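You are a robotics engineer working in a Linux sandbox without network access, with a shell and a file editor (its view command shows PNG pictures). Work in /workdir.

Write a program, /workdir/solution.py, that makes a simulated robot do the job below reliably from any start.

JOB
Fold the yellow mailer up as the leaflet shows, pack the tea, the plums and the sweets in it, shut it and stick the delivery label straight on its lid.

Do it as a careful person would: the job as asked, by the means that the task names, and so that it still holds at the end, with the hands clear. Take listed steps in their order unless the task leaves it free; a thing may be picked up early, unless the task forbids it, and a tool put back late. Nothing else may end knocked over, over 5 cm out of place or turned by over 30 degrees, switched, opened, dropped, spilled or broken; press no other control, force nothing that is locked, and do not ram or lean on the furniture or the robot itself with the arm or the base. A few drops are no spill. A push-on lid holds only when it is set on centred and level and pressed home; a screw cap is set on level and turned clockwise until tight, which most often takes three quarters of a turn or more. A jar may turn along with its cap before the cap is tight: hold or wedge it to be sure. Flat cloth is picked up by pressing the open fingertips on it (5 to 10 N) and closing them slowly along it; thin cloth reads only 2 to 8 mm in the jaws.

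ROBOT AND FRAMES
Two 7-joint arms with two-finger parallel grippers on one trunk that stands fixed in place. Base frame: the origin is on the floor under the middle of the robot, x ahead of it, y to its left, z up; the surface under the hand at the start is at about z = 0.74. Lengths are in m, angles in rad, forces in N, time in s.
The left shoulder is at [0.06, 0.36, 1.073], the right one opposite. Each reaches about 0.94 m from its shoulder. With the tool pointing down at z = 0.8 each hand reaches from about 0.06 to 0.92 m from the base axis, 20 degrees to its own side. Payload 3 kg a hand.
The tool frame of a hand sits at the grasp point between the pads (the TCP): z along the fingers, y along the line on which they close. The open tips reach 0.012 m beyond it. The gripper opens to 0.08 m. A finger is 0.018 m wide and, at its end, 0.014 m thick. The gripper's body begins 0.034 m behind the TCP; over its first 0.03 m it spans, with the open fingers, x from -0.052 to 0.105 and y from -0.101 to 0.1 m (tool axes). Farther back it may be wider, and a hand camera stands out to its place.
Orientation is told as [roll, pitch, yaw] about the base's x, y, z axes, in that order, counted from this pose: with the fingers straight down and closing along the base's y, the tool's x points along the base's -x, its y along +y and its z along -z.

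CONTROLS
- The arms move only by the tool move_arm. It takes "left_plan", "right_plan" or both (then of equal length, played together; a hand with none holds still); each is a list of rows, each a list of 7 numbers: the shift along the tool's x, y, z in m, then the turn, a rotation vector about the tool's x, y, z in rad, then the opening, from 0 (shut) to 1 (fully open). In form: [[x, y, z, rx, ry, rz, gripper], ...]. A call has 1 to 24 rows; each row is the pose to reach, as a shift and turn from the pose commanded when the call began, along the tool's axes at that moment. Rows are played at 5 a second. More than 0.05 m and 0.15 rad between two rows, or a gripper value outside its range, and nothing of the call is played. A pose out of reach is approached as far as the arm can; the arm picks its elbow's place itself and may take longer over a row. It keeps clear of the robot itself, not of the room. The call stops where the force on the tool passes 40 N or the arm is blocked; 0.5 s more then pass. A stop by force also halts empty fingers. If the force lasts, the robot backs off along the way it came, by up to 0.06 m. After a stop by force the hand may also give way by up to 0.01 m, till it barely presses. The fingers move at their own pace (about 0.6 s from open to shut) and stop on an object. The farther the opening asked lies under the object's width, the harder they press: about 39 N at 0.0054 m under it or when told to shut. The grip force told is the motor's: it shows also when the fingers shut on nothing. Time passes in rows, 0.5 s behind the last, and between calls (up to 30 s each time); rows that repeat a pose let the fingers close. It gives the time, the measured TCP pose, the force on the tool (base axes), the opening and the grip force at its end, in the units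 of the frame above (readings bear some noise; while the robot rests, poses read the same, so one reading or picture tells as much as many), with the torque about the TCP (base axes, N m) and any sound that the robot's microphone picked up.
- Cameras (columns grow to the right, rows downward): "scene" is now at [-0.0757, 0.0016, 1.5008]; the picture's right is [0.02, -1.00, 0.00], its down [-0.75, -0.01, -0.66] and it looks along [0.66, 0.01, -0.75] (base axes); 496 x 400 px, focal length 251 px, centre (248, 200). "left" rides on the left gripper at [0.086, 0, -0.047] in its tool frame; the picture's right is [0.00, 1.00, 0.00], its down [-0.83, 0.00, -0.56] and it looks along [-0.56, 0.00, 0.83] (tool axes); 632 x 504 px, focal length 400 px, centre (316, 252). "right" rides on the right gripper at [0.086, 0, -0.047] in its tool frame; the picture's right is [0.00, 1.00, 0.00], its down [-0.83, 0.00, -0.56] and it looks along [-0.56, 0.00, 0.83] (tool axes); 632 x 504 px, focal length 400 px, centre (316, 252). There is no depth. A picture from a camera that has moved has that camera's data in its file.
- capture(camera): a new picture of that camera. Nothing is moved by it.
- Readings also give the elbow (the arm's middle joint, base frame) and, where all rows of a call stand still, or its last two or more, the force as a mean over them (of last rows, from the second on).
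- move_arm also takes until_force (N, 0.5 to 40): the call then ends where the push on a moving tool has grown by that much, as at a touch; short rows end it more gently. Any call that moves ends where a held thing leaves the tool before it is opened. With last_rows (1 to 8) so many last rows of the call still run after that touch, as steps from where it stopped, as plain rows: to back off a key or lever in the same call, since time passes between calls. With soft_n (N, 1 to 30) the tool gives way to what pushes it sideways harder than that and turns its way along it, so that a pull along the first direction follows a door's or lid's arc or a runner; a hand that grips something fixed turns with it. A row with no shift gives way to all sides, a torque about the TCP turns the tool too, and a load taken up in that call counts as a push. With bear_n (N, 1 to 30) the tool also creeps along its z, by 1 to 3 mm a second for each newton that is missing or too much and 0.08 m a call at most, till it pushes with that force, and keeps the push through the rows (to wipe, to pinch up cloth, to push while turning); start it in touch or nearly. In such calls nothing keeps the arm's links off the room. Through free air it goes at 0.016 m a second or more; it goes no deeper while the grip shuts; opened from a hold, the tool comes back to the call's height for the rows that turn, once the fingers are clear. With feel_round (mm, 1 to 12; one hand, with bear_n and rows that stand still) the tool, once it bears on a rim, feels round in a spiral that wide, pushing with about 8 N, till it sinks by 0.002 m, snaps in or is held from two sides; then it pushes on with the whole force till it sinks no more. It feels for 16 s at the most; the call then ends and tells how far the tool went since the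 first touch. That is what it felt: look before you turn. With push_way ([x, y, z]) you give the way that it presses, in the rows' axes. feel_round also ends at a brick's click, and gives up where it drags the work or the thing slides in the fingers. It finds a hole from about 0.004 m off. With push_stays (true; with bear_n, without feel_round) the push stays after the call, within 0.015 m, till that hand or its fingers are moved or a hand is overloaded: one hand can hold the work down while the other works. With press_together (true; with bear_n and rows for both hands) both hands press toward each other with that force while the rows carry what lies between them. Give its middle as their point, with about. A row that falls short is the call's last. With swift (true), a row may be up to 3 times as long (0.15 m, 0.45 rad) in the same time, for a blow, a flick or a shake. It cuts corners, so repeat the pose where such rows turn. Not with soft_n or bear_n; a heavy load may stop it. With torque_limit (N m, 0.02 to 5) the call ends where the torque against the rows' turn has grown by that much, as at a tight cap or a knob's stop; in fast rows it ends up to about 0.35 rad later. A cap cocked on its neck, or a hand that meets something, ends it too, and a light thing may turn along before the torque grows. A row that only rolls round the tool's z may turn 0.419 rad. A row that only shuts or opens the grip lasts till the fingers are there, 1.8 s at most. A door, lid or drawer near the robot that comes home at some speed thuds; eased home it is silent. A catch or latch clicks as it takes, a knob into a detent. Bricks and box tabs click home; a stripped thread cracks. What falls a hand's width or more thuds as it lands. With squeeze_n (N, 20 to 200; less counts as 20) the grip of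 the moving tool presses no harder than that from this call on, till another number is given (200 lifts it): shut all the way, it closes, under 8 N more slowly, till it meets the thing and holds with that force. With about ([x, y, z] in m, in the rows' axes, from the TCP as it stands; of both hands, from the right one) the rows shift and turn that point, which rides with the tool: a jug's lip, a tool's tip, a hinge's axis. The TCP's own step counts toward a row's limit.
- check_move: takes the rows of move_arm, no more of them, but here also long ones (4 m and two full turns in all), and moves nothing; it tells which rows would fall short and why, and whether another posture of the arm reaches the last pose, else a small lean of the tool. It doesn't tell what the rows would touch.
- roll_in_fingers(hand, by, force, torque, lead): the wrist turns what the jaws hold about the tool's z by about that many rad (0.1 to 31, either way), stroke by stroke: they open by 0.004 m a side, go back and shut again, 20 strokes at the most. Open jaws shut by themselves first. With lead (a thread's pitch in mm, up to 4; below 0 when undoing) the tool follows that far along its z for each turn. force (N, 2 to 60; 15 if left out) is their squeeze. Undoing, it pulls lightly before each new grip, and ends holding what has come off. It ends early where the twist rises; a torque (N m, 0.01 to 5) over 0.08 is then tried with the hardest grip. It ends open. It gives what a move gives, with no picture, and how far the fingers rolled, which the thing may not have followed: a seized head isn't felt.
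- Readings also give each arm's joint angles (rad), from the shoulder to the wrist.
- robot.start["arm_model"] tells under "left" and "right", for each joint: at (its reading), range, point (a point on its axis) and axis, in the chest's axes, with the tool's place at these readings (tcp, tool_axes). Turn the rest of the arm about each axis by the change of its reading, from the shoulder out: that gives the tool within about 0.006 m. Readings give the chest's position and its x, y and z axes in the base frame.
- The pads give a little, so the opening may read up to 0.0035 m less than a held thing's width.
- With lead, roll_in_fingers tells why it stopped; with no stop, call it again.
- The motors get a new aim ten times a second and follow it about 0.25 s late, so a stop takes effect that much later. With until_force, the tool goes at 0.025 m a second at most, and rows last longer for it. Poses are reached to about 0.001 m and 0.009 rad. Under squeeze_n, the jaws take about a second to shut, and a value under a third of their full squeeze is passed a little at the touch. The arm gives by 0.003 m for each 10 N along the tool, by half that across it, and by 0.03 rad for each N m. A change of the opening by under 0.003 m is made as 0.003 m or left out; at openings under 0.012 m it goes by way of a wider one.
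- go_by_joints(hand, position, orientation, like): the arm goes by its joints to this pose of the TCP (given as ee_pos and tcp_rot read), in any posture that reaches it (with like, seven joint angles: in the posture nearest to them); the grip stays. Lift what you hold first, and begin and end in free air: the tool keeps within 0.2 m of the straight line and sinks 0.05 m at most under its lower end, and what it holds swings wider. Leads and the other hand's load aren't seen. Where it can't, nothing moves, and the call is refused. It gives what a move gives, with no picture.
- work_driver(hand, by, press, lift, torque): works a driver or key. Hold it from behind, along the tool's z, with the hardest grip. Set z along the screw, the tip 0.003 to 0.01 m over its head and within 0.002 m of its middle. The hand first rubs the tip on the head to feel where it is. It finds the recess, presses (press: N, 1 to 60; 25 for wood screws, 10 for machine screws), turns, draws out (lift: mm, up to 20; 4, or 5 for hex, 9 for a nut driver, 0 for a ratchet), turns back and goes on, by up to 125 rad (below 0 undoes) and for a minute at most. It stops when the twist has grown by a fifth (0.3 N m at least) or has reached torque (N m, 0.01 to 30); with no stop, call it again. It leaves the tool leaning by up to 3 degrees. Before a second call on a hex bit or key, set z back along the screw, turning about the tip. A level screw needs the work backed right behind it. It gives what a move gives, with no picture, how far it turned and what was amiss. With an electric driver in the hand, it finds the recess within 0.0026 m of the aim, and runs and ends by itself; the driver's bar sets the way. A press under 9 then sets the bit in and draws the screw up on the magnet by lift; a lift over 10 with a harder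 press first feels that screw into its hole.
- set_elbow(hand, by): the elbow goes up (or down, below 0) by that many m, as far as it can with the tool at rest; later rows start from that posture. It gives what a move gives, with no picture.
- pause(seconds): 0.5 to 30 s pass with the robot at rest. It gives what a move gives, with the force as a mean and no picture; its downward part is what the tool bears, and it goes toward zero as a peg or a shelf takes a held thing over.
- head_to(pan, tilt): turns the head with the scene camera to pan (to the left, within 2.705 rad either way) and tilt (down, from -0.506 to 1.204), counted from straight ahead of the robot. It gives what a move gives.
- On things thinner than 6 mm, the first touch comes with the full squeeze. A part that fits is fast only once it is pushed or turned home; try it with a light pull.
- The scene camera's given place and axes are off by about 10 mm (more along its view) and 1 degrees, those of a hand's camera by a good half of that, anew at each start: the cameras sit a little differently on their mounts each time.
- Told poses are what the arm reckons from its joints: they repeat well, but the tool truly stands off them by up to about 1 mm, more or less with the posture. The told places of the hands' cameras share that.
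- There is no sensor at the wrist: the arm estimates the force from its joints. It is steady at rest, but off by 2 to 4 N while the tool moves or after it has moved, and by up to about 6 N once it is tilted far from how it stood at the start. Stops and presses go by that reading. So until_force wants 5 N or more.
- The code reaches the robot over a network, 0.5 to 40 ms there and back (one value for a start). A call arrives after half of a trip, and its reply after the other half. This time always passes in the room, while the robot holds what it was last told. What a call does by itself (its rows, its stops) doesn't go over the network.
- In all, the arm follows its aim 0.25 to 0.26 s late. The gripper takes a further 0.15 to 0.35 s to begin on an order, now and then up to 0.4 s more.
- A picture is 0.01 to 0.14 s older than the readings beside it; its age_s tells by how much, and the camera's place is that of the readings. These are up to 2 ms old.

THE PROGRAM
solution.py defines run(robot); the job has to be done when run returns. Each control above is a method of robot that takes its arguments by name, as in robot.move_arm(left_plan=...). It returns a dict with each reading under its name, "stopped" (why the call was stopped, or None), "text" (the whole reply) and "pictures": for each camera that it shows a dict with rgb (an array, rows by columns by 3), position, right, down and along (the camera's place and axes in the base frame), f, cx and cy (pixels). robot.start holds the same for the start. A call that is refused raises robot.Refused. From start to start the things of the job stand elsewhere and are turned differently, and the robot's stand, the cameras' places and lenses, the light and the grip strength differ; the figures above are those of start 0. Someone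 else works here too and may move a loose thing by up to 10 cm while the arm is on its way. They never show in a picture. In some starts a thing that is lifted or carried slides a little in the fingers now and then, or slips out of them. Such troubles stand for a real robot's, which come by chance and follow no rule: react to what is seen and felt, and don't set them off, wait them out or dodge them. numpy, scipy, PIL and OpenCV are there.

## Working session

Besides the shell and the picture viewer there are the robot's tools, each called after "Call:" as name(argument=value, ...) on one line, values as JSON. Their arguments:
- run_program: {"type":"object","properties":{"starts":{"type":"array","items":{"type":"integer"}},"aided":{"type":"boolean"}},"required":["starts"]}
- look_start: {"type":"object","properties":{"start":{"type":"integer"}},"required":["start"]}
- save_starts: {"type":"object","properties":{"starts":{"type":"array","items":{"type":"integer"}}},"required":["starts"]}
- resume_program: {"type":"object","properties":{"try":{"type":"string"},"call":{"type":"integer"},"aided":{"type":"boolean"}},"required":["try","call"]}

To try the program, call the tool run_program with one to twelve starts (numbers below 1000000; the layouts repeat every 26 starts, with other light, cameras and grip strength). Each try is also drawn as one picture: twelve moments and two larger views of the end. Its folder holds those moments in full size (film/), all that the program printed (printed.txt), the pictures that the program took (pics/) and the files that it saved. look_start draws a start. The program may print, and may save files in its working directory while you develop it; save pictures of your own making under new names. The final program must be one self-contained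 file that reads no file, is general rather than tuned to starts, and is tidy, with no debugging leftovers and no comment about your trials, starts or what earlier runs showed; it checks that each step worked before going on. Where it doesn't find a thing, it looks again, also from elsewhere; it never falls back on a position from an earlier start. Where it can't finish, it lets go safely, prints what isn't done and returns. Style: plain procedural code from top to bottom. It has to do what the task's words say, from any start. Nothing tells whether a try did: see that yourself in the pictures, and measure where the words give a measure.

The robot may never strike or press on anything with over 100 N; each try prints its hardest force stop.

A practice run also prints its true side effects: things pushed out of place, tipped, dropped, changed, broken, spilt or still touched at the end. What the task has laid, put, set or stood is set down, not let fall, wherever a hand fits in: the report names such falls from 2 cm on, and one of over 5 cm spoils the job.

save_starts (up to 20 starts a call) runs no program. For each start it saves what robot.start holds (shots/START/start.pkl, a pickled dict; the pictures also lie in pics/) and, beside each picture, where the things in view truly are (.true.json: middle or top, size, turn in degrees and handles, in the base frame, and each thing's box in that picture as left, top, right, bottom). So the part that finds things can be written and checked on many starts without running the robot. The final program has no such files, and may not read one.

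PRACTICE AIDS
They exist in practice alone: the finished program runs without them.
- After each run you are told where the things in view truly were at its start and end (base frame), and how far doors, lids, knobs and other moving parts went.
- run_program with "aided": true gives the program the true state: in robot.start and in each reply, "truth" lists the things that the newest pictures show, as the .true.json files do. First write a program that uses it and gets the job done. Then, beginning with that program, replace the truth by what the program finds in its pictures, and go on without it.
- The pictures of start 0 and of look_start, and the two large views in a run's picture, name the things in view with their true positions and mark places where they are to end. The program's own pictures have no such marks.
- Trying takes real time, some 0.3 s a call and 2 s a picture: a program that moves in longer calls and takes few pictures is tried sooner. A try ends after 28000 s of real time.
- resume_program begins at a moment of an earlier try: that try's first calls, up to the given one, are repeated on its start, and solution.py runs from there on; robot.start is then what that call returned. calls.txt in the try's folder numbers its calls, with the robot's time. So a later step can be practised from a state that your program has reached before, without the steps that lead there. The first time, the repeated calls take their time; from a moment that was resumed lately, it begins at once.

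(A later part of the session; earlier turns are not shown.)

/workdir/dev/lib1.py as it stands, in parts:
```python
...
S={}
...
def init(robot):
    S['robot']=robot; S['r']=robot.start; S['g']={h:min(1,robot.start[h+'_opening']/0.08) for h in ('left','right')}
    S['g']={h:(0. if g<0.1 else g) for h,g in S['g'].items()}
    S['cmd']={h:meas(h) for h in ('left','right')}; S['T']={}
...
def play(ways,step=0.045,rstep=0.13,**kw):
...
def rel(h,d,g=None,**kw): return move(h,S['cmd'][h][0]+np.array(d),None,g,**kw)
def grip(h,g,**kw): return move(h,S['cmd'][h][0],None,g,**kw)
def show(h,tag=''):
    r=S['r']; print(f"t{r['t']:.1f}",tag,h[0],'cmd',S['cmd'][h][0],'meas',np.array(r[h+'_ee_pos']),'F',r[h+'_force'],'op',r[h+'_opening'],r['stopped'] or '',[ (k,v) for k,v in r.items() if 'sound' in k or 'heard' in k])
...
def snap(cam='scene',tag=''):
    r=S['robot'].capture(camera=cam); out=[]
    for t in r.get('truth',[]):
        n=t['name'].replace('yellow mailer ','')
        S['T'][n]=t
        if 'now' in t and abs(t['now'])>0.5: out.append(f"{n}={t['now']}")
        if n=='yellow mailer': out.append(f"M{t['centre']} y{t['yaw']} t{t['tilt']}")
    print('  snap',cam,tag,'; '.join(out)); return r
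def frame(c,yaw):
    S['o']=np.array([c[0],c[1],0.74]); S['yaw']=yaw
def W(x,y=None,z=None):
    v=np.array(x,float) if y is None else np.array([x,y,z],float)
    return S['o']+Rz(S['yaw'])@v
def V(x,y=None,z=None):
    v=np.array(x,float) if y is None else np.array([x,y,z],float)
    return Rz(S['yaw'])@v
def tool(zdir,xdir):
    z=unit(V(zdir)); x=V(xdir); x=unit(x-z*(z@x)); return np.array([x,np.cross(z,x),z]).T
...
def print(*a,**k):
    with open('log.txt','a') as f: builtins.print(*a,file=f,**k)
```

```bash
cd /workdir; ls; echo; echo; cat dev/lib1.py; ls runs; cat runs/011_start7/calls.txt | head -80
```

```text
dev
m1.png
m2.png
pics
runs
shots
solution.py
start0
summ.py


import numpy as np, cv2, time
from scipy.spatial.transform import Rotation as Rot
R0=np.diag([-1.,1.,-1.])
S={}
np.set_printoptions(precision=4,suppress=True,linewidth=200)
def rpy2R(r): return Rot.from_euler('xyz',r).as_matrix()@R0
def R2rpy(R): return Rot.from_matrix(R@R0.T).as_euler('xyz')
def unit(v): v=np.array(v,float); return v/np.linalg.norm(v)
def rotv(v): return Rot.from_rotvec(np.array(v,float)).as_matrix()
def Rz(a): return rotv([0,0,a])
D=np.pi/180
def meas(h):
    r=S['r']; return np.array(r[h+'_ee_pos']),rpy2R(r[h+'_tcp_rot'])
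def init(robot):
    S['robot']=robot; S['r']=robot.start; S['g']={h:min(1,robot.start[h+'_opening']/0.08) for h in ('left','right')}
    S['g']={h:(0. if g<0.1 else g) for h,g in S['g'].items()}
    S['cmd']={h:meas(h) for h in ('left','right')}; S['T']={}
def densify(h,way,step,rstep):
    p0,Ra=S['cmd'][h]; g0=S['g'][h]; out=[]
    for w in way:
        p,R=np.array(w[0],float),w[1]; g=w[2] if len(w)>2 and w[2] is not None else g0
        rv=Rot.from_matrix(R@Ra.T).as_rotvec()
        n=int(max(1,np.ceil(np.linalg.norm(p-p0)/step),np.ceil(np.linalg.norm(rv)/rstep)))
        out.append((p0,Ra,p,rv,g,n)); p0,Ra,g0=p,R,g
    return out
def play(ways,step=0.045,rstep=0.13,**kw):
    segs={h:densify(h,w,step,rstep) for h,w in ways.items()}
    m=len(next(iter(segs.values()))); pts={h:[] for h in ways}
    for k in range(m):
        n=max(s[k][5] for s in segs.values())
        for h,s in segs.items():
            p0,Ra,p,rv,g,_=s[k]
            pts[h]+=[(p0+(p-p0)*i/n,rotv(rv*i/n)@Ra,g) for i in range(1,n+1)]
    N=len(pts[h])
    for a in range(0,N,24):
        plans={}
        for h in ways:
            p0,Ra=S['cmd'][h]
            plans[h+'_plan']=[[float(x) for x in list(Ra.T@(p-p0))+list(Rot.from_matrix(Ra.T@R).as_rotvec())+[g]] for p,R,g in pts[h][a:a+24]]
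        r=S['robot'].move_arm(**plans,**kw); S['r']=r
        for h in ways:
            p,R,g=pts[h][a:a+24][-1]; S['g'][h]=g; pm,Rm=meas(h)
            if r['stopped'] or 'bear_n' in kw or 'soft_n' in kw or np.linalg.norm(pm-p)>0.012:
                if not r['stopped'] and not kw: print('SHORT',h,p,pm,[l for l in r['text'].split('\n') if 'short' in l]); raise SystemExit
                S['cmd'][h]=(pm,Rm if np.linalg.norm(Rot.from_matrix(Rm@R.T).as_rotvec())>0.03 else R)
            else: S['cmd'][h]=(p,R)
        if r['stopped']:
            if 'until_force' not in kw: print('STOPPED',r['stopped'])
            return r
    return r
def move(h,p,R=None,g=None,**kw):
    return play({h:[(p,S['cmd'][h][1] if R is None else R,g)]},**kw)
def rel(h,d,g=None,**kw): return move(h,S['cmd'][h][0]+np.array(d),None,g,**kw)
def grip(h,g,**kw): return move(h,S['cmd'][h][0],None,g,**kw)
def show(h,tag=''):
    r=S['r']; print(f"t{r['t']:.1f}",tag,h[0],'cmd',S['cmd'][h][0],'meas',np.array(r[h+'_ee_pos']),'F',r[h+'_force'],'op',r[h+'_opening'],r['stopped'] or '',[ (k,v) for k,v in r.items() if 'sound' in k or 'heard' in k])
def cam_pose(c,look,up):
    along=unit(np.array(look)-c); down=-(np.array(up)-along*(along@np.array(up))); down=unit(down); right=np.cross(down,along)
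    Ct=np.array([[0,1,0],[-0.8263,0,-0.5632],[-0.5632,0,0.8263]]).T
    R=np.array([right,down,along]).T@Ct.T
    return c-R@np.array([0.086,0,-0.047]),R
def snap(cam='scene',tag=''):
    r=S['robot'].capture(camera=cam); out=[]
    for t in r.get('truth',[]):
        n=t['name'].replace('yellow mailer ','')
        S['T'][n]=t
        if 'now' in t and abs(t['now'])>0.5: out.append(f"{n}={t['now']}")
        if n=='yellow mailer': out.append(f"M{t['centre']} y{t['yaw']} t{t['tilt']}")
    print('  snap',cam,tag,'; '.join(out)); return r
def frame(c,yaw):
    S['o']=np.array([c[0],c[1],0.74]); S['yaw']=yaw
def W(x,y=None,z=None):
    v=np.array(x,float) if y is None else np.array([x,y,z],float)
    return S['o']+Rz(S['yaw'])@v
def V(x,y=None,z=None):
    v=np.array(x,float) if y is None else np.array([x,y,z],float)
    return Rz(S['yaw'])@v
def tool(zdir,xdir):
    z=unit(V(zdir)); x=V(xdir); x=unit(x-z*(z@x)); return np.array([x,np.cross(z,x),z]).T
import builtins
def print(*a,**k):
    with open('log.txt','a') as f: builtins.print(*a,file=f,**k)
003_start6
004_start7
005_start7
006_start7
007_start7
008_start7
009_start7
009_start9
010_start7
011_start7
1 5.4 s move_arm
2 6.6 s move_arm
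3 7.3 s move_arm
4 8.8 s move_arm
5 10.5 s move_arm
6 14.7 s move_arm
7 14.7 s capture
8 15.4 s move_arm
9 15.4 s capture
10 16.1 s move_arm
11 16.1 s capture
12 16.8 s move_arm
13 16.8 s capture
14 17.5 s move_arm
15 17.5 s capture
16 18.3 s move_arm
17 21.4 s move_arm
18 22.4 s move_arm
19 27.1 s move_arm
20 27.1 s capture
21 27.8 s move_arm
22 27.8 s capture
23 28.5 s move_arm
24 28.5 s capture
25 29.3 s move_arm
26 29.3 s capture
27 30.0 s move_arm
28 30.0 s capture
29 30.9 s move_arm
30 30.9 s capture
31 31.8 s move_arm
32 31.8 s capture
33 32.8 s move_arm
34 32.8 s capture
35 33.7 s move_arm
36 33.7 s capture
37 34.6 s move_arm
38 34.6 s capture
39 36.1 s move_arm
40 36.1 s capture
41 37.8 s move_arm
42 37.8 s capture
43 38.8 s move_arm
44 42.0 s move_arm
45 47.3 s move_arm
46 49.0 s move_arm
47 49.0 s capture
48 50.1 s move_arm
49 50.1 s capture
50 53.5 s move_arm
51 55.2 s move_arm
52 55.2 s capture
53 56.8 s move_arm
54 56.8 s capture
55 60.3 s move_arm
56 62.0 s move_arm
57 62.0 s capture
58 63.9 s move_arm
59 63.9 s capture
60 65.0 s move_arm
61 66.9 s move_arm
```

```bash
cd /workdir; diff <(cat dev/lib1.py) solution.py; cat dev/res.sh; cat dev/mont.py; cat dev/rect.py; cat summ.py
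```

```text
82a83,108
> def P(t,X,r=0.04):
>     t=t*D
>     return W(X,-0.058-r*np.cos(t)-0.0015*np.sin(t)-0.009,0.012+0.0015+r*np.sin(t)-0.0015*np.cos(t))
> def run(robot):
>     init(robot)
>     frame((0.491,-0.07),-91.2*D)
>     RR=tool([0,0,-1],[0,-1,0]); X=0.0
>     rel('left',[0,0,0.1])
>     RL=tool([0.4,0,-1],[-1,0,0])
>     play({'left':[(W(-0.185,0,0.12),RL,1),(W(-0.185,0,0.024),RL,1)]})
>     move('left',W(-0.185,0,0.008),step=0.003); show('left')
>     def fold(th,dwell=0):
>         a0=max(S['T']['front wall']['now'],20)
>         play({'right':[(W(X+0.03,-0.14,0.035),RR,0),(P(a0,X+0.03)+V(0,-0.03,0),RR)]},step=0.03)
>         play({'right':[(P(t,X+0.03),RR) for t in np.linspace(a0,th,8)]},step=0.02); show('right'); snap('right',th)
>         if dwell: S['r']=robot.pause(seconds=dwell); show('right')
>         play({'right':[(P(t,X+0.03),RR) for t in range(th-15,69,-15)]+[(W(X+0.03,-0.14,0.05),RR)]},step=0.02); snap('right',f'rel{th}')
>     snap('right')
>     fold(120,12)
>     fold(150)
>     fold(176)
>     S['r']=robot.pause(seconds=10); snap('right','+10s')
>     # unfold to 20 deg
>     play({'right':[(W(0.03,-0.12,0.09),RR),(W(0.03,-0.03,0.09),RR),(W(0.03,-0.03,0.05),RR),(W(0.03,-0.07,0.04),RR),(W(0.03,-0.09,0.025),RR)]},step=0.02); show('right'); snap('right','unfold')
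>     play({'right':[(W(0.03,-0.07,0.04),RR),(W(0.03,-0.02,0.05),RR),(W(0.03,-0.02,0.1),RR)]},step=0.02); snap('right','after unfold')
>     snap('scene')
#!/bin/bash
cd /workdir; d=$(ls -d runs/* | sort -t/ -k2 -n | tail -1); echo $d; cat $d/log.txt | cut -c1-260; cat $d/printed.txt | tail -4
[ -n "$1" ] && python3 dev/mont.py $d "$@"
import sys,glob,os
from PIL import Image, ImageOps, ImageDraw
# usage: mont.py rundir cols scale [idx list / slice]
d=sys.argv[1]; cols=int(sys.argv[2]); sc=float(sys.argv[3])
if not os.path.isdir(d): d=sorted(glob.glob(f'/workdir/runs/{int(d):03d}_*'))[0]
fs=[f for f in sorted(glob.glob(d+'/pics/*.png'),key=lambda f:int(os.path.basename(f).split('_')[0])) if not os.path.basename(f).startswith('000_')]
print(len(fs),'pics')
if len(sys.argv)>4:
    sel=[]
    for a in sys.argv[4:]:
        if ':' in a: sel+=fs[slice(*[int(x) if x else None for x in a.split(':')])]
        else: sel.append(fs[int(a)])
    fs=sel
if not fs: sys.exit()
w,h=int(632*sc),int(504*sc)
W=Image.new('RGB',(w*cols,h*((len(fs)+cols-1)//cols)))
for i,f in enumerate(fs):
    im=Image.open(f).convert('RGB')
    if 'scene' not in f: im=im.rotate(180)
    im=im.point(lambda v:int(255*(v/255)**0.7)).resize((w,h),Image.LANCZOS)
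    ImageDraw.Draw(im).text((3,3),os.path.basename(f)[:-4],fill=(255,0,0))
    W.paste(im,((i%cols)*w,(i//cols)*h))
W.save('/workdir/m1.png')
import json,numpy as np,cv2
def load(f):
    c=json.load(open(f+'.json')); c={k:np.array(v) for k,v in c.items()}
    c['rgb']=cv2.imread(f+'.png')[:,:,::-1].copy(); return c
def proj(c,P):
    d=np.asarray(P)-c['position']; z=d@c['along']
    return np.stack([c['cx']+c['f']*(d@c['right'])/z,c['cy']+c['f']*(d@c['down'])/z],-1)
def rect(c,o,yaw,xr,yr,res,z):
    X,Y=np.meshgrid(np.arange(xr[0],xr[1],res),np.arange(yr[1],yr[0],-res))
    ca,sa=np.cos(yaw),np.sin(yaw)
    P=np.stack([o[0]+ca*X-sa*Y,o[1]+sa*X+ca*Y,0*X+z],-1)
    uv=proj(c,P).astype(np.float32)
    return cv2.remap(c['rgb'],uv[...,0],uv[...,1],cv2.INTER_CUBIC)
import json,glob,pickle
import numpy as np
for s in range(26):
    T={}
    for c in ['scene','left','right']:
        for t in json.load(open(f'shots/{s}/pics/000_{c}.true.json'))['things']:
            T[t['name']]=t
    d=pickle.load(open(f'shots/{s}/start.pkl','rb'))
    print(s, 'L',d['left_ee_pos'],'R',d['right_ee_pos'],d['head pan, tilt'], d['chest position'])
    for n in T:
        if 'moves' in T[n]: continue
        t=T[n]
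        print('    ',n,t.get('centre',t.get('top')),t['size'],t['yaw'])
```

Call:
resume_program(try="011_start7", call=57, aided=true)

```text
start 7: the program ran to its end; ended at 115 s after 27 calls; force stops 2, the hardest at 43 N; side effects: order box left inner is still touched; picture: runs/012_start7/film.png
truly, at the start (base frame, m): yellow mailer middle [0.483, -0.07, 0.741], turned -92.0 degrees; tea middle [0.6, 0.191, 0.752], turned 150.0 degrees; yellow mailer inside top [0.487, -0.07, 0.743], turned -92.0 degrees; plums middle [0.604, 0.305, 0.751], turned 93.0 degrees; sweets middle [0.434, 0.243, 0.749], turned 127.0 degrees; delivery label middle [0.54, -0.504, 0.815], turned -68.0 degrees; yellow mailer right lid wing middle [0.654, -0.186, 0.741], turned to 0.0 degrees (shut 90.0, open 0.0); yellow mailer right back ear middle [0.565, -0.193, 0.741], turned to 0.0 degrees (shut 90.0, open 0.0); yellow mailer lid middle [0.657, -0.076, 0.741], turned to -0.0 degrees (shut 90.0, open 0.0); yellow mailer back wall middle [0.571, -0.073, 0.741], turned to -0.0 degrees (shut 90.0, open 0.0); yellow mailer right outer wall middle [0.478, -0.199, 0.741], turned to -0.0 degrees (shut 90.0, open 0.0); yellow mailer tuck flap middle [0.74, -0.08, 0.741], turned to -0.0 degrees (shut 90.0, open 0.0); yellow mailer right inner wall middle [0.475, -0.266, 0.741], turned to 0.0 degrees (shut 90.0, open 0.0); yellow mailer left inner wall middle [0.491, 0.126, 0.741], turned to 0.0 degrees (shut 90.0, open 0.0); yellow mailer left lid wing middle [0.662, 0.033, 0.741], turned to 0.0 degrees (shut 90.0, open 0.0); yellow mailer left wall top middle [0.489, 0.093, 0.741], turned to 0.0 degrees (shut 90.0, open 0.0)
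truly, at the end (base frame, m): yellow mailer middle [0.544, -0.074, 0.742], turned -94.0 degrees; tea middle [0.608, 0.203, 0.752], turned 158.0 degrees; yellow mailer inside top [0.548, -0.074, 0.743], turned -94.0 degrees; plums middle [0.604, 0.305, 0.751], turned 93.0 degrees; sweets middle [0.434, 0.243, 0.749], turned 127.0 degrees; delivery label middle [0.54, -0.504, 0.815], turned -68.0 degrees; yellow mailer left inner wall middle [0.556, 0.122, 0.742], turned to 0.1 degrees (shut 90.0, open 0.0); yellow mailer left front ear middle [0.469, 0.051, 0.757], turned to 0.0 degrees (shut 90.0, open 0.0); yellow mailer left wall top middle [0.554, 0.089, 0.742], turned to -0.1 degrees (shut 90.0, open 0.0); yellow mailer left outer wall middle [0.552, 0.055, 0.742], turned to 0.0 degrees (shut 90.0, open 0.0); yellow mailer front wall middle [0.461, -0.069, 0.757], turned to 31.7 degrees (shut 90.0, open 0.0); yellow mailer right front ear middle [0.454, -0.189, 0.757], turned to 0.0 degrees (shut 90.0, open 0.0); yellow mailer right outer wall middle [0.535, -0.203, 0.742], turned to 0.0 degrees (shut 90.0, open 0.0); yellow mailer left back ear middle [0.638, 0.041, 0.742], turned to 0.0 degrees (shut 90.0, open 0.0); yellow mailer right wall top middle [0.533, -0.236, 0.742], turned to -0.0 degrees (shut 90.0, open 0.0); yellow mailer back wall middle [0.632, -0.08, 0.742], turned to -0.2 degrees (shut 90.0, open 0.0)
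truly, parts that move: yellow mailer right lid wing turns from 90 (shut) to 0 (open) degrees: 0 at the start, 0 to 0 on the way, 0 at the end; yellow mailer right back ear turns from 90 (shut) to 0 (open) degrees: 0 at the start, 0 to 0 on the way, 0 at the end; yellow mailer lid turns from 90 (shut) to 0 (open) degrees: -0 at the start, -0 to -0 on the way, -0 at the end; yellow mailer back wall turns from 90 (shut) to 0 (open) degrees: -0 at the start, -0.5 to 3.8 on the way, -0.2 at the end; yellow mailer right outer wall turns from 90 (shut) to 0 (open) degrees: -0 at the start, -0 to 0.8 on the way, 0 at the end; yellow mailer tuck flap turns from 90 (shut) to 0 (open) degrees: -0 at the start, -0 to -0 on the way, -0 at the end; yellow mailer right inner wall turns from 90 (shut) to 0 (open) degrees: 0 at the start, 0 to 0 on the way, -0 at the end; yellow mailer left inner wall turns from 90 (shut) to 0 (open) degrees: 0 at the start, 0 to 0.2 on the way, 0.1 at the end
```

View /workdir/start0/pics/000_scene.png

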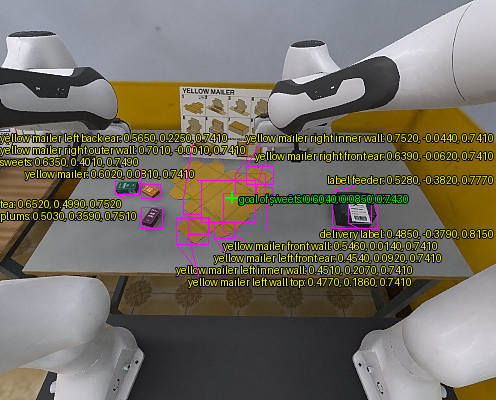

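```bash
cd /workdir; dev/res.sh 4 0.5
```

```text
runs/012_start7
STOPPED stopped in row 6 (left hand): the force on the tool passed its limit at 43 N (the readings are from after the stop); the commanded pose is now the measured one
t68.6  l cmd [0.4929 0.116  0.7563] meas [0.4929 0.116  0.7563] F [0.8, -2.0, 1.5] op 0.08 stopped in row 6 (left hand): the force on the tool passed its limit at 43 N (the readings are from after the stop); the commanded pose is now the measured one []
  snap right  M[0.535, -0.069, 0.742] y-92.0 t0; front wall=66.8
t72.6  r cmd [ 0.4421 -0.099   0.7889] meas [ 0.4426 -0.0991  0.79  ] F [-6.4, -2.7, 6.1] op 0.0  []
  snap right 120 M[0.538, -0.068, 0.741] y-91.0 t0; front wall=63.8
t85.1  r cmd [ 0.4421 -0.099   0.7889] meas [ 0.4426 -0.0991  0.79  ] F [-5.6, -2.4, 5.8] op 0.0  []
  snap right rel120 M[0.538, -0.068, 0.742] y-91.0 t0; front wall=57.1
t90.2  r cmd [ 0.4573 -0.0993  0.7748] meas [ 0.4575 -0.0992  0.7733] F [0.6, 0.3, -0.8] op 0.0  []
  snap right 150 M[0.547, -0.067, 0.741] y-89.0 t0; front wall=70.6
  snap right rel150 M[0.547, -0.067, 0.742] y-89.0 t0; front wall=57.1
STOPPED stopped in row 9 (right hand): the force on the tool passed its limit at 40 N (the readings are from after the stop); the commanded pose is now the measured one
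t95.9  r cmd [ 0.4617 -0.1001  0.7662] meas [ 0.4617 -0.1001  0.7662] F [-2.2, -0.3, -1.5] op 0.0027 stopped in row 9 (right hand): the force on the tool passed its limit at 40 N (the readings are from after the stop); the commanded pose is now the measured on
  snap right 176 M[0.549, -0.067, 0.742] y-89.0 t0; front wall=72.9
  snap right rel176 M[0.549, -0.067, 0.742] y-89.0 t0; front wall=57.1
  snap right +10s M[0.549, -0.067, 0.741] y-89.0 t0; front wall=57.1
t112.5  r cmd [ 0.4004 -0.0981  0.765 ] meas [ 0.4006 -0.0974  0.765 ] F [0.5, 0.7, 2.8] op 0.0  []
  snap right unfold M[0.529, -0.076, 0.742] y-96.0 t0; front wall=9.5
  snap right after unfold M[0.544, -0.074, 0.742] y-94.0 t0; front wall=31.7
  snap scene  M[0.544, -0.074, 0.742] y-94.0 t0; front wall=31.7
12 pics
```

View /workdir/runs/012_start7/film.png

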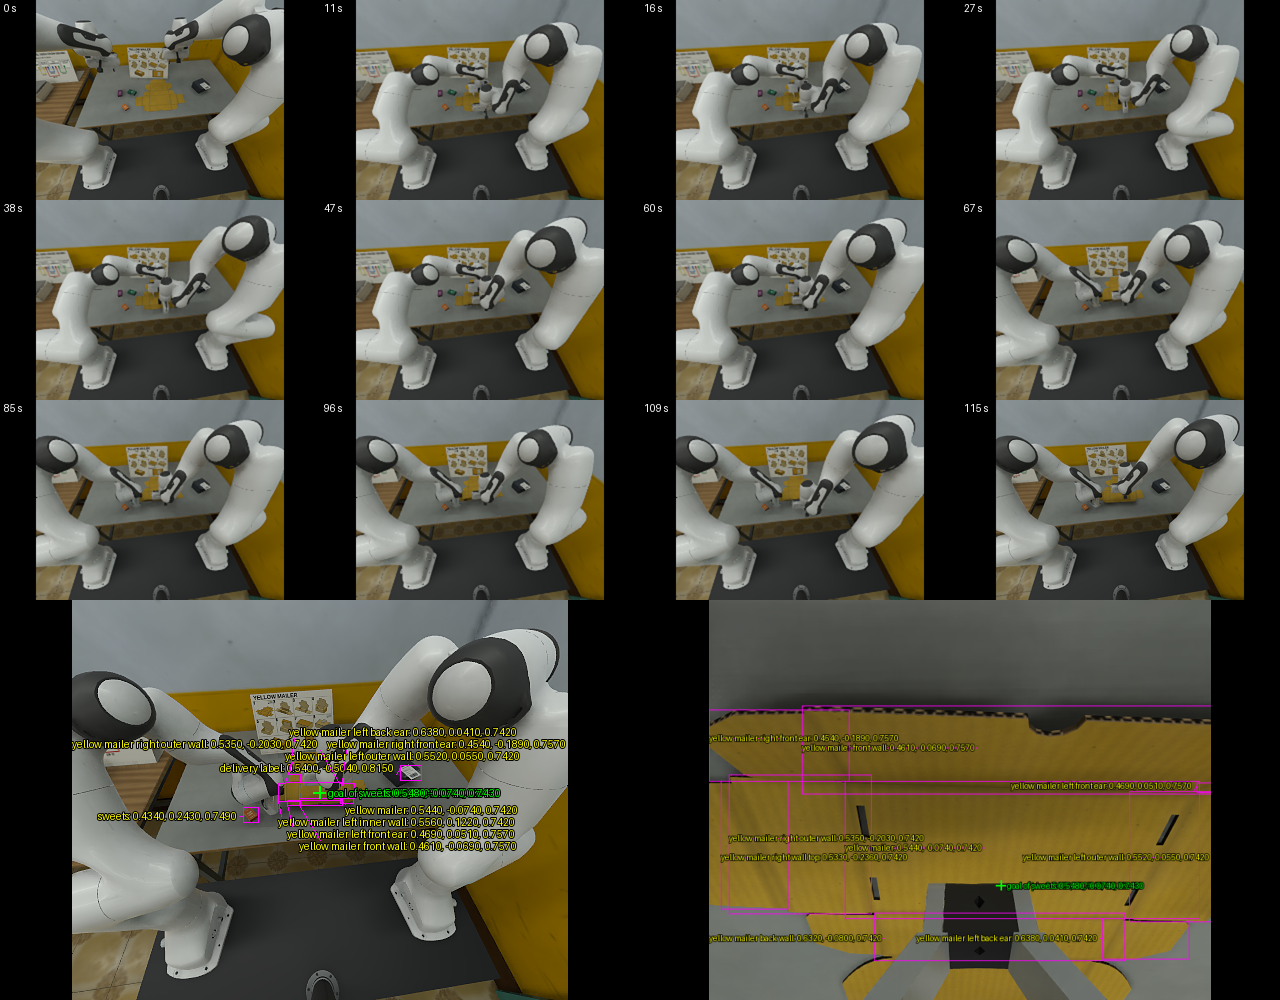

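```bash
cd /workdir; cat dev/lib1.py > solution.py; cat >> solution.py <<'EOF'
def P(t,X,r=0.04):
    t=t*D
    return W(X,-0.058-r*np.cos(t)-0.0015*np.sin(t)-0.009,0.012+0.0015+r*np.sin(t)-0.0015*np.cos(t))
def run(robot):
    init(robot)
    RR=tool([0,0,-1],[0,-1,0]) if 0 else None
    rel('left',[0,0,0.1]); snap('right')
    M=S['T']['yellow mailer']; frame(M['centre'],M['yaw']*D)
    RR=tool([0,0,-1],[0,-1,0]); X=0.0
    RL=tool([0.4,0,-1],[-1,0,0])
    play({'left':[(W(-0.165,0,0.12),RL,1),(W(-0.165,0,0.021),RL,1)]})
    t0=S['r']['t']
    grip('left',1,bear_n=25,push_way=[float(x) for x in RL.T@[0,0,-1]],push_stays=True); show('left'); print(S['r']['text'][:300])
    play({'left':[(S['cmd']['left'][0],RL,1)]*8},bear_n=25,push_way=[float(x) for x in RL.T@[0,0,-1]],push_stays=True); show('left'); print(S['r']['text'][:300])
    def fold(th,dwell=0):
        a0=max(S['T']['front wall']['now'],20)
        play({'right':[(W(X+0.03,-0.14,0.035),RR,0),(P(a0,X+0.03)+V(0,-0.03,0),RR)]},step=0.03)
        play({'right':[(P(t,X+0.03),RR) for t in np.linspace(a0,th,8)]},step=0.02); show('right'); show('left'); snap('right',th)
        if dwell: S['r']=robot.pause(seconds=dwell); show('right')
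        play({'right':[(P(t,X+0.03),RR) for t in range(th-15,69,-15)]+[(W(X+0.03,-0.14,0.05),RR)]},step=0.02); snap('right',f'rel{th}')
    snap('right')
    fold(120,12)
    fold(150)
    fold(174)
    S['r']=robot.pause(seconds=10); snap('right','+10s')
    snap('scene')
EOF
```

```text
(no output)
```

Call:
resume_program(try="011_start7", call=59, aided=true)

```text
start 7: the program ran to its end; ended at 112 s after 25 calls; force stops 2, the hardest at 64 N; side effects: order box left roll is still touched; order box left inner is still touched; picture: runs/013_start7/film.png
truly, at the start (base frame, m): yellow mailer middle [0.483, -0.07, 0.741], turned -92.0 degrees; tea middle [0.6, 0.191, 0.752], turned 150.0 degrees; yellow mailer inside top [0.487, -0.07, 0.743], turned -92.0 degrees; plums middle [0.604, 0.305, 0.751], turned 93.0 degrees; sweets middle [0.434, 0.243, 0.749], turned 127.0 degrees; delivery label middle [0.54, -0.504, 0.815], turned -68.0 degrees; yellow mailer right lid wing middle [0.654, -0.186, 0.741], turned to 0.0 degrees (shut 90.0, open 0.0); yellow mailer right back ear middle [0.565, -0.193, 0.741], turned to 0.0 degrees (shut 90.0, open 0.0); yellow mailer lid middle [0.657, -0.076, 0.741], turned to -0.0 degrees (shut 90.0, open 0.0); yellow mailer back wall middle [0.571, -0.073, 0.741], turned to -0.0 degrees (shut 90.0, open 0.0); yellow mailer right outer wall middle [0.478, -0.199, 0.741], turned to -0.0 degrees (shut 90.0, open 0.0); yellow mailer tuck flap middle [0.74, -0.08, 0.741], turned to -0.0 degrees (shut 90.0, open 0.0); yellow mailer right inner wall middle [0.475, -0.266, 0.741], turned to 0.0 degrees (shut 90.0, open 0.0); yellow mailer left inner wall middle [0.491, 0.126, 0.741], turned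 to 0.0 degrees (shut 90.0, open 0.0); yellow mailer left lid wing middle [0.662, 0.033, 0.741], turned to 0.0 degrees (shut 90.0, open 0.0); yellow mailer left wall top middle [0.489, 0.093, 0.741], turned to 0.0 degrees (shut 90.0, open 0.0)
truly, at the end (base frame, m): yellow mailer middle [0.504, -0.067, 0.742], turned -89.0 degrees; yellow mailer inside top [0.508, -0.067, 0.743], turned -89.0 degrees; sweets middle [0.434, 0.243, 0.749], turned 127.0 degrees; delivery label middle [0.54, -0.504, 0.815], turned -68.0 degrees; yellow mailer left outer wall middle [0.501, 0.062, 0.742], turned to -0.0 degrees (shut 90.0, open 0.0); yellow mailer left front ear middle [0.436, 0.052, 0.77], turned to -1.0 degrees (shut 90.0, open 0.0); yellow mailer front wall middle [0.439, -0.069, 0.771], turned to 75.0 degrees (shut 90.0, open 0.0); yellow mailer left back ear middle [0.588, 0.055, 0.742], turned to 0.0 degrees (shut 90.0, open 0.0); yellow mailer right front ear middle [0.441, -0.189, 0.77], turned to -1.0 degrees (shut 90.0, open 0.0); yellow mailer back wall middle [0.592, -0.065, 0.742], turned to -0.0 degrees (shut 90.0, open 0.0); yellow mailer left lid wing middle [0.677, 0.046, 0.742], turned to 0.0 degrees (shut 90.0, open 0.0); yellow mailer right outer wall middle [0.507, -0.196, 0.742], turned to -0.0 degrees (shut 90.0, open 0.0); yellow mailer right wall top middle [0.508, -0.23, 0.742], turned to 0.0 degrees (shut 90.0, open 0.0); yellow mailer right inner wall middle [0.508, -0.263, 0.742], turned to 0.0 degrees (shut 90.0, open 0.0); yellow mailer lid middle [0.679, -0.064, 0.742], turned to 0.0 degrees (shut 90.0, open 0.0); yellow mailer tuck flap middle [0.761, -0.062, 0.742], turned to 0.0 degrees (shut 90.0, open 0.0)
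truly, parts that move: yellow mailer right lid wing turns from 90 (shut) to 0 (open) degrees: 0 at the start, 0 to 0 on the way, 0 at the end; yellow mailer right back ear turns from 90 (shut) to 0 (open) degrees: 0 at the start, 0 to 0.1 on the way, 0.1 at the end; yellow mailer lid turns from 90 (shut) to 0 (open) degrees: -0 at the start, -0 to -0 on the way, 0 at the end; yellow mailer back wall turns from 90 (shut) to 0 (open) degrees: -0 at the start, -0 to -0 on the way, -0 at the end; yellow mailer right outer wall turns from 90 (shut) to 0 (open) degrees: -0 at the start, -0 to 0.4 on the way, -0 at the end; yellow mailer tuck flap turns from 90 (shut) to 0 (open) degrees: -0 at the start, -0 to -0 on the way, 0 at the end; yellow mailer right inner wall turns from 90 (shut) to 0 (open) degrees: 0 at the start, 0 to 0 on the way, 0 at the end; yellow mailer left inner wall turns from 90 (shut) to 0 (open) degrees: 0 at the start, 0 to 1.1 on the way, 0.3 at the end
```

```bash
cd /workdir; dev/res.sh 4 0.5
```

```text
runs/013_start7
  snap right  M[0.49, -0.07, 0.741] y-91.0 t0; front wall=57.4
STOPPED stopped in row 16 (left hand): the force on the tool passed its limit at 64 N (the readings are from after the stop); the commanded pose is now the measured one
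t69.7  l cmd [0.4896 0.0952 0.7573] meas [0.4896 0.0952 0.7573] F [-3.8, 0.7, 15.4] op 0.0792  []
t: 69.7
left_ee_pos: [0.4896, 0.0952, 0.7573]
left_tcp_rot: [-0.001, -0.381, -1.592]
left_force: [-3.8, 0.7, 15.4]
left_still pressing with: 25
left_moment: [0.02, -0.07, 0.09]
left_opening: 0.0792
left_grip_force: 0.1
left_joint angles: [-0.131, 0.627, 0.602, 2.41, 0.309, 0.068, -1.545]
left_elbow:
t71.8  l cmd [0.4896 0.0952 0.7571] meas [0.4896 0.0952 0.7571] F [-6.4, 1.2, 24.5] op 0.0792  []
t: 71.8
left_ee_pos: [0.4896, 0.0952, 0.7571]
left_tcp_rot: [-0.001, -0.381, -1.593]
left_force: [-6.4, 1.2, 24.5]
left_mean force: [-6.4, 1.28, 24.18]
left_still pressing with: 25
left_moment: [0.07, -0.02, 0.1]
left_opening: 0.0792
left_grip_force: 0.1
left_joint angles: [-0.127, 0.627, 0.6, 2.41,
  snap right  M[0.49, -0.07, 0.742] y-91.0 t0; left wall top=-1.1; left inner wall=1.1; front wall=57.3
t75.1  r cmd [ 0.4412 -0.0992  0.7889] meas [ 0.4401 -0.099   0.7893] F [-3.8, 0.4, 0.5] op 0.0  []
t75.1  l cmd [0.4896 0.0952 0.7571] meas [0.4903 0.0949 0.7572] F [-5.1, 1.0, 26.2] op 0.0792  []
  snap right 120 M[0.493, -0.07, 0.741] y-91.0 t0; left inner wall=0.6; front wall=113.9
t87.6  r cmd [ 0.4412 -0.0992  0.7889] meas [ 0.4407 -0.0987  0.7891] F [-3.7, 1.3, 0.4] op 0.0  []
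  snap right rel120 M[0.493, -0.07, 0.742] y-90.0 t0; left inner wall=0.6; front wall=65.9
t93.0  r cmd [ 0.4564 -0.0994  0.7748] meas [ 0.4544 -0.0992  0.7786] F [-9.9, 0.7, 11.7] op 0.0  []
t93.0  l cmd [0.4896 0.0952 0.7571] meas [0.4909 0.0949 0.7569] F [-3.2, 0.6, 25.1] op 0.0796  []
  snap right 150 M[0.494, -0.07, 0.741] y-90.0 t0; front wall=139.1; left front ear=-3.5; right front ear=-3.5
  snap right rel150 M[0.494, -0.07, 0.742] y-90.0 t0; left front ear=-1.0; front wall=71.3; right front ear=-1.0
STOPPED stopped in row 9 (right hand): the force on the tool passed its limit at 48 N (the readings are from after the stop); the commanded pose is now the measured one
t98.9  r cmd [ 0.4624 -0.098   0.7788] meas [ 0.4624 -0.098   0.7788] F [0.0, 2.5, 4.6] op 0.0012 stopped in row 9 (right hand): the force on the tool passed its limit at 48 N (the readings are from after the stop); the commanded pose is now the measured one [
t98.9  l cmd [0.4896 0.0952 0.7571] meas [0.4931 0.0953 0.7576] F [-0.4, -1.7, 1.1] op 0.08 stopped in row 9 (right hand): the force on the tool passed its limit at 48 N (the readings are from after the stop); the commanded pose is now the measured one []
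  snap right 174 M[0.504, -0.067, 0.742] y-89.0 t0; front wall=136.5; left front ear=-3.8; right front ear=-3.5
  snap right rel174 M[0.504, -0.067, 0.742] y-89.0 t0; left front ear=-1.0; front wall=75.0; right front ear=-1.0
  snap right +10s M[0.504, -0.067, 0.742] y-89.0 t0; left front ear=-1.0; front wall=75.0; right front ear=-1.0
  snap scene  M[0.504, -0.067, 0.742] y-89.0 t0; left front ear=-1.0; front wall=75.0; right front ear=-1.0
11 pics
```

```bash
cd /workdir; tail -26 runs/013_start7/calls.txt | tr '\n' ';'; cat dev/lib1.py > solution.py; cat >> solution.py <<'EOF'
def P(t,X,r=0.04):
    t=t*D
    return W(X,-0.058-r*np.cos(t)-0.0015*np.sin(t)-0.009,0.012+0.0015+r*np.sin(t)-0.0015*np.cos(t))
def run(robot):
    init(robot)
    snap('right')
    M=S['T']['yellow mailer']; frame(M['centre'],M['yaw']*D)
    RR=tool([0,0,-1],[0,-1,0]); X=0.0
    def fold(th,dwell=0):
        a0=max(S['T']['front wall']['now'],20)
        play({'right':[(P(a0,X+0.03)+V(0,-0.02,0),RR,0)]},step=0.03)
        play({'right':[(P(t,X+0.03),RR) for t in np.linspace(a0,th,8)]},step=0.02); show('right'); snap('right',th)
        if dwell: S['r']=robot.pause(seconds=dwell); show('right')
        play({'right':[(P(t,X+0.03),RR) for t in range(th-15,69,-15)]+[(W(X+0.03,-0.12,0.05),RR)]},step=0.02); snap('right',f'rel{th}')
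    fold(128,0); fold(128,0); fold(128,0)
    fold(128,30); fold(128,30); fold(128,30); show('left')
EOF
```

```text
59 63.9 s capture;60 65.0 s move_arm;61 65.0 s capture;62 69.0 s move_arm;63 69.7 s move_arm;64 71.8 s move_arm;65 71.8 s capture;66 72.8 s move_arm;67 75.1 s move_arm;68 75.1 s capture;69 87.6 s pause;70 89.7 s move_arm;71 89.7 s capture;72 90.7 s move_arm;73 93.0 s move_arm;74 93.0 s capture;75 95.4 s move_arm;76 95.4 s capture;77 96.5 s move_arm;78 98.9 s move_arm;79 98.9 s capture;80 101.5 s move_arm;81 101.5 s capture;82 112.0 s pause;83 112.0 s capture;84 112.0 s capture;
```

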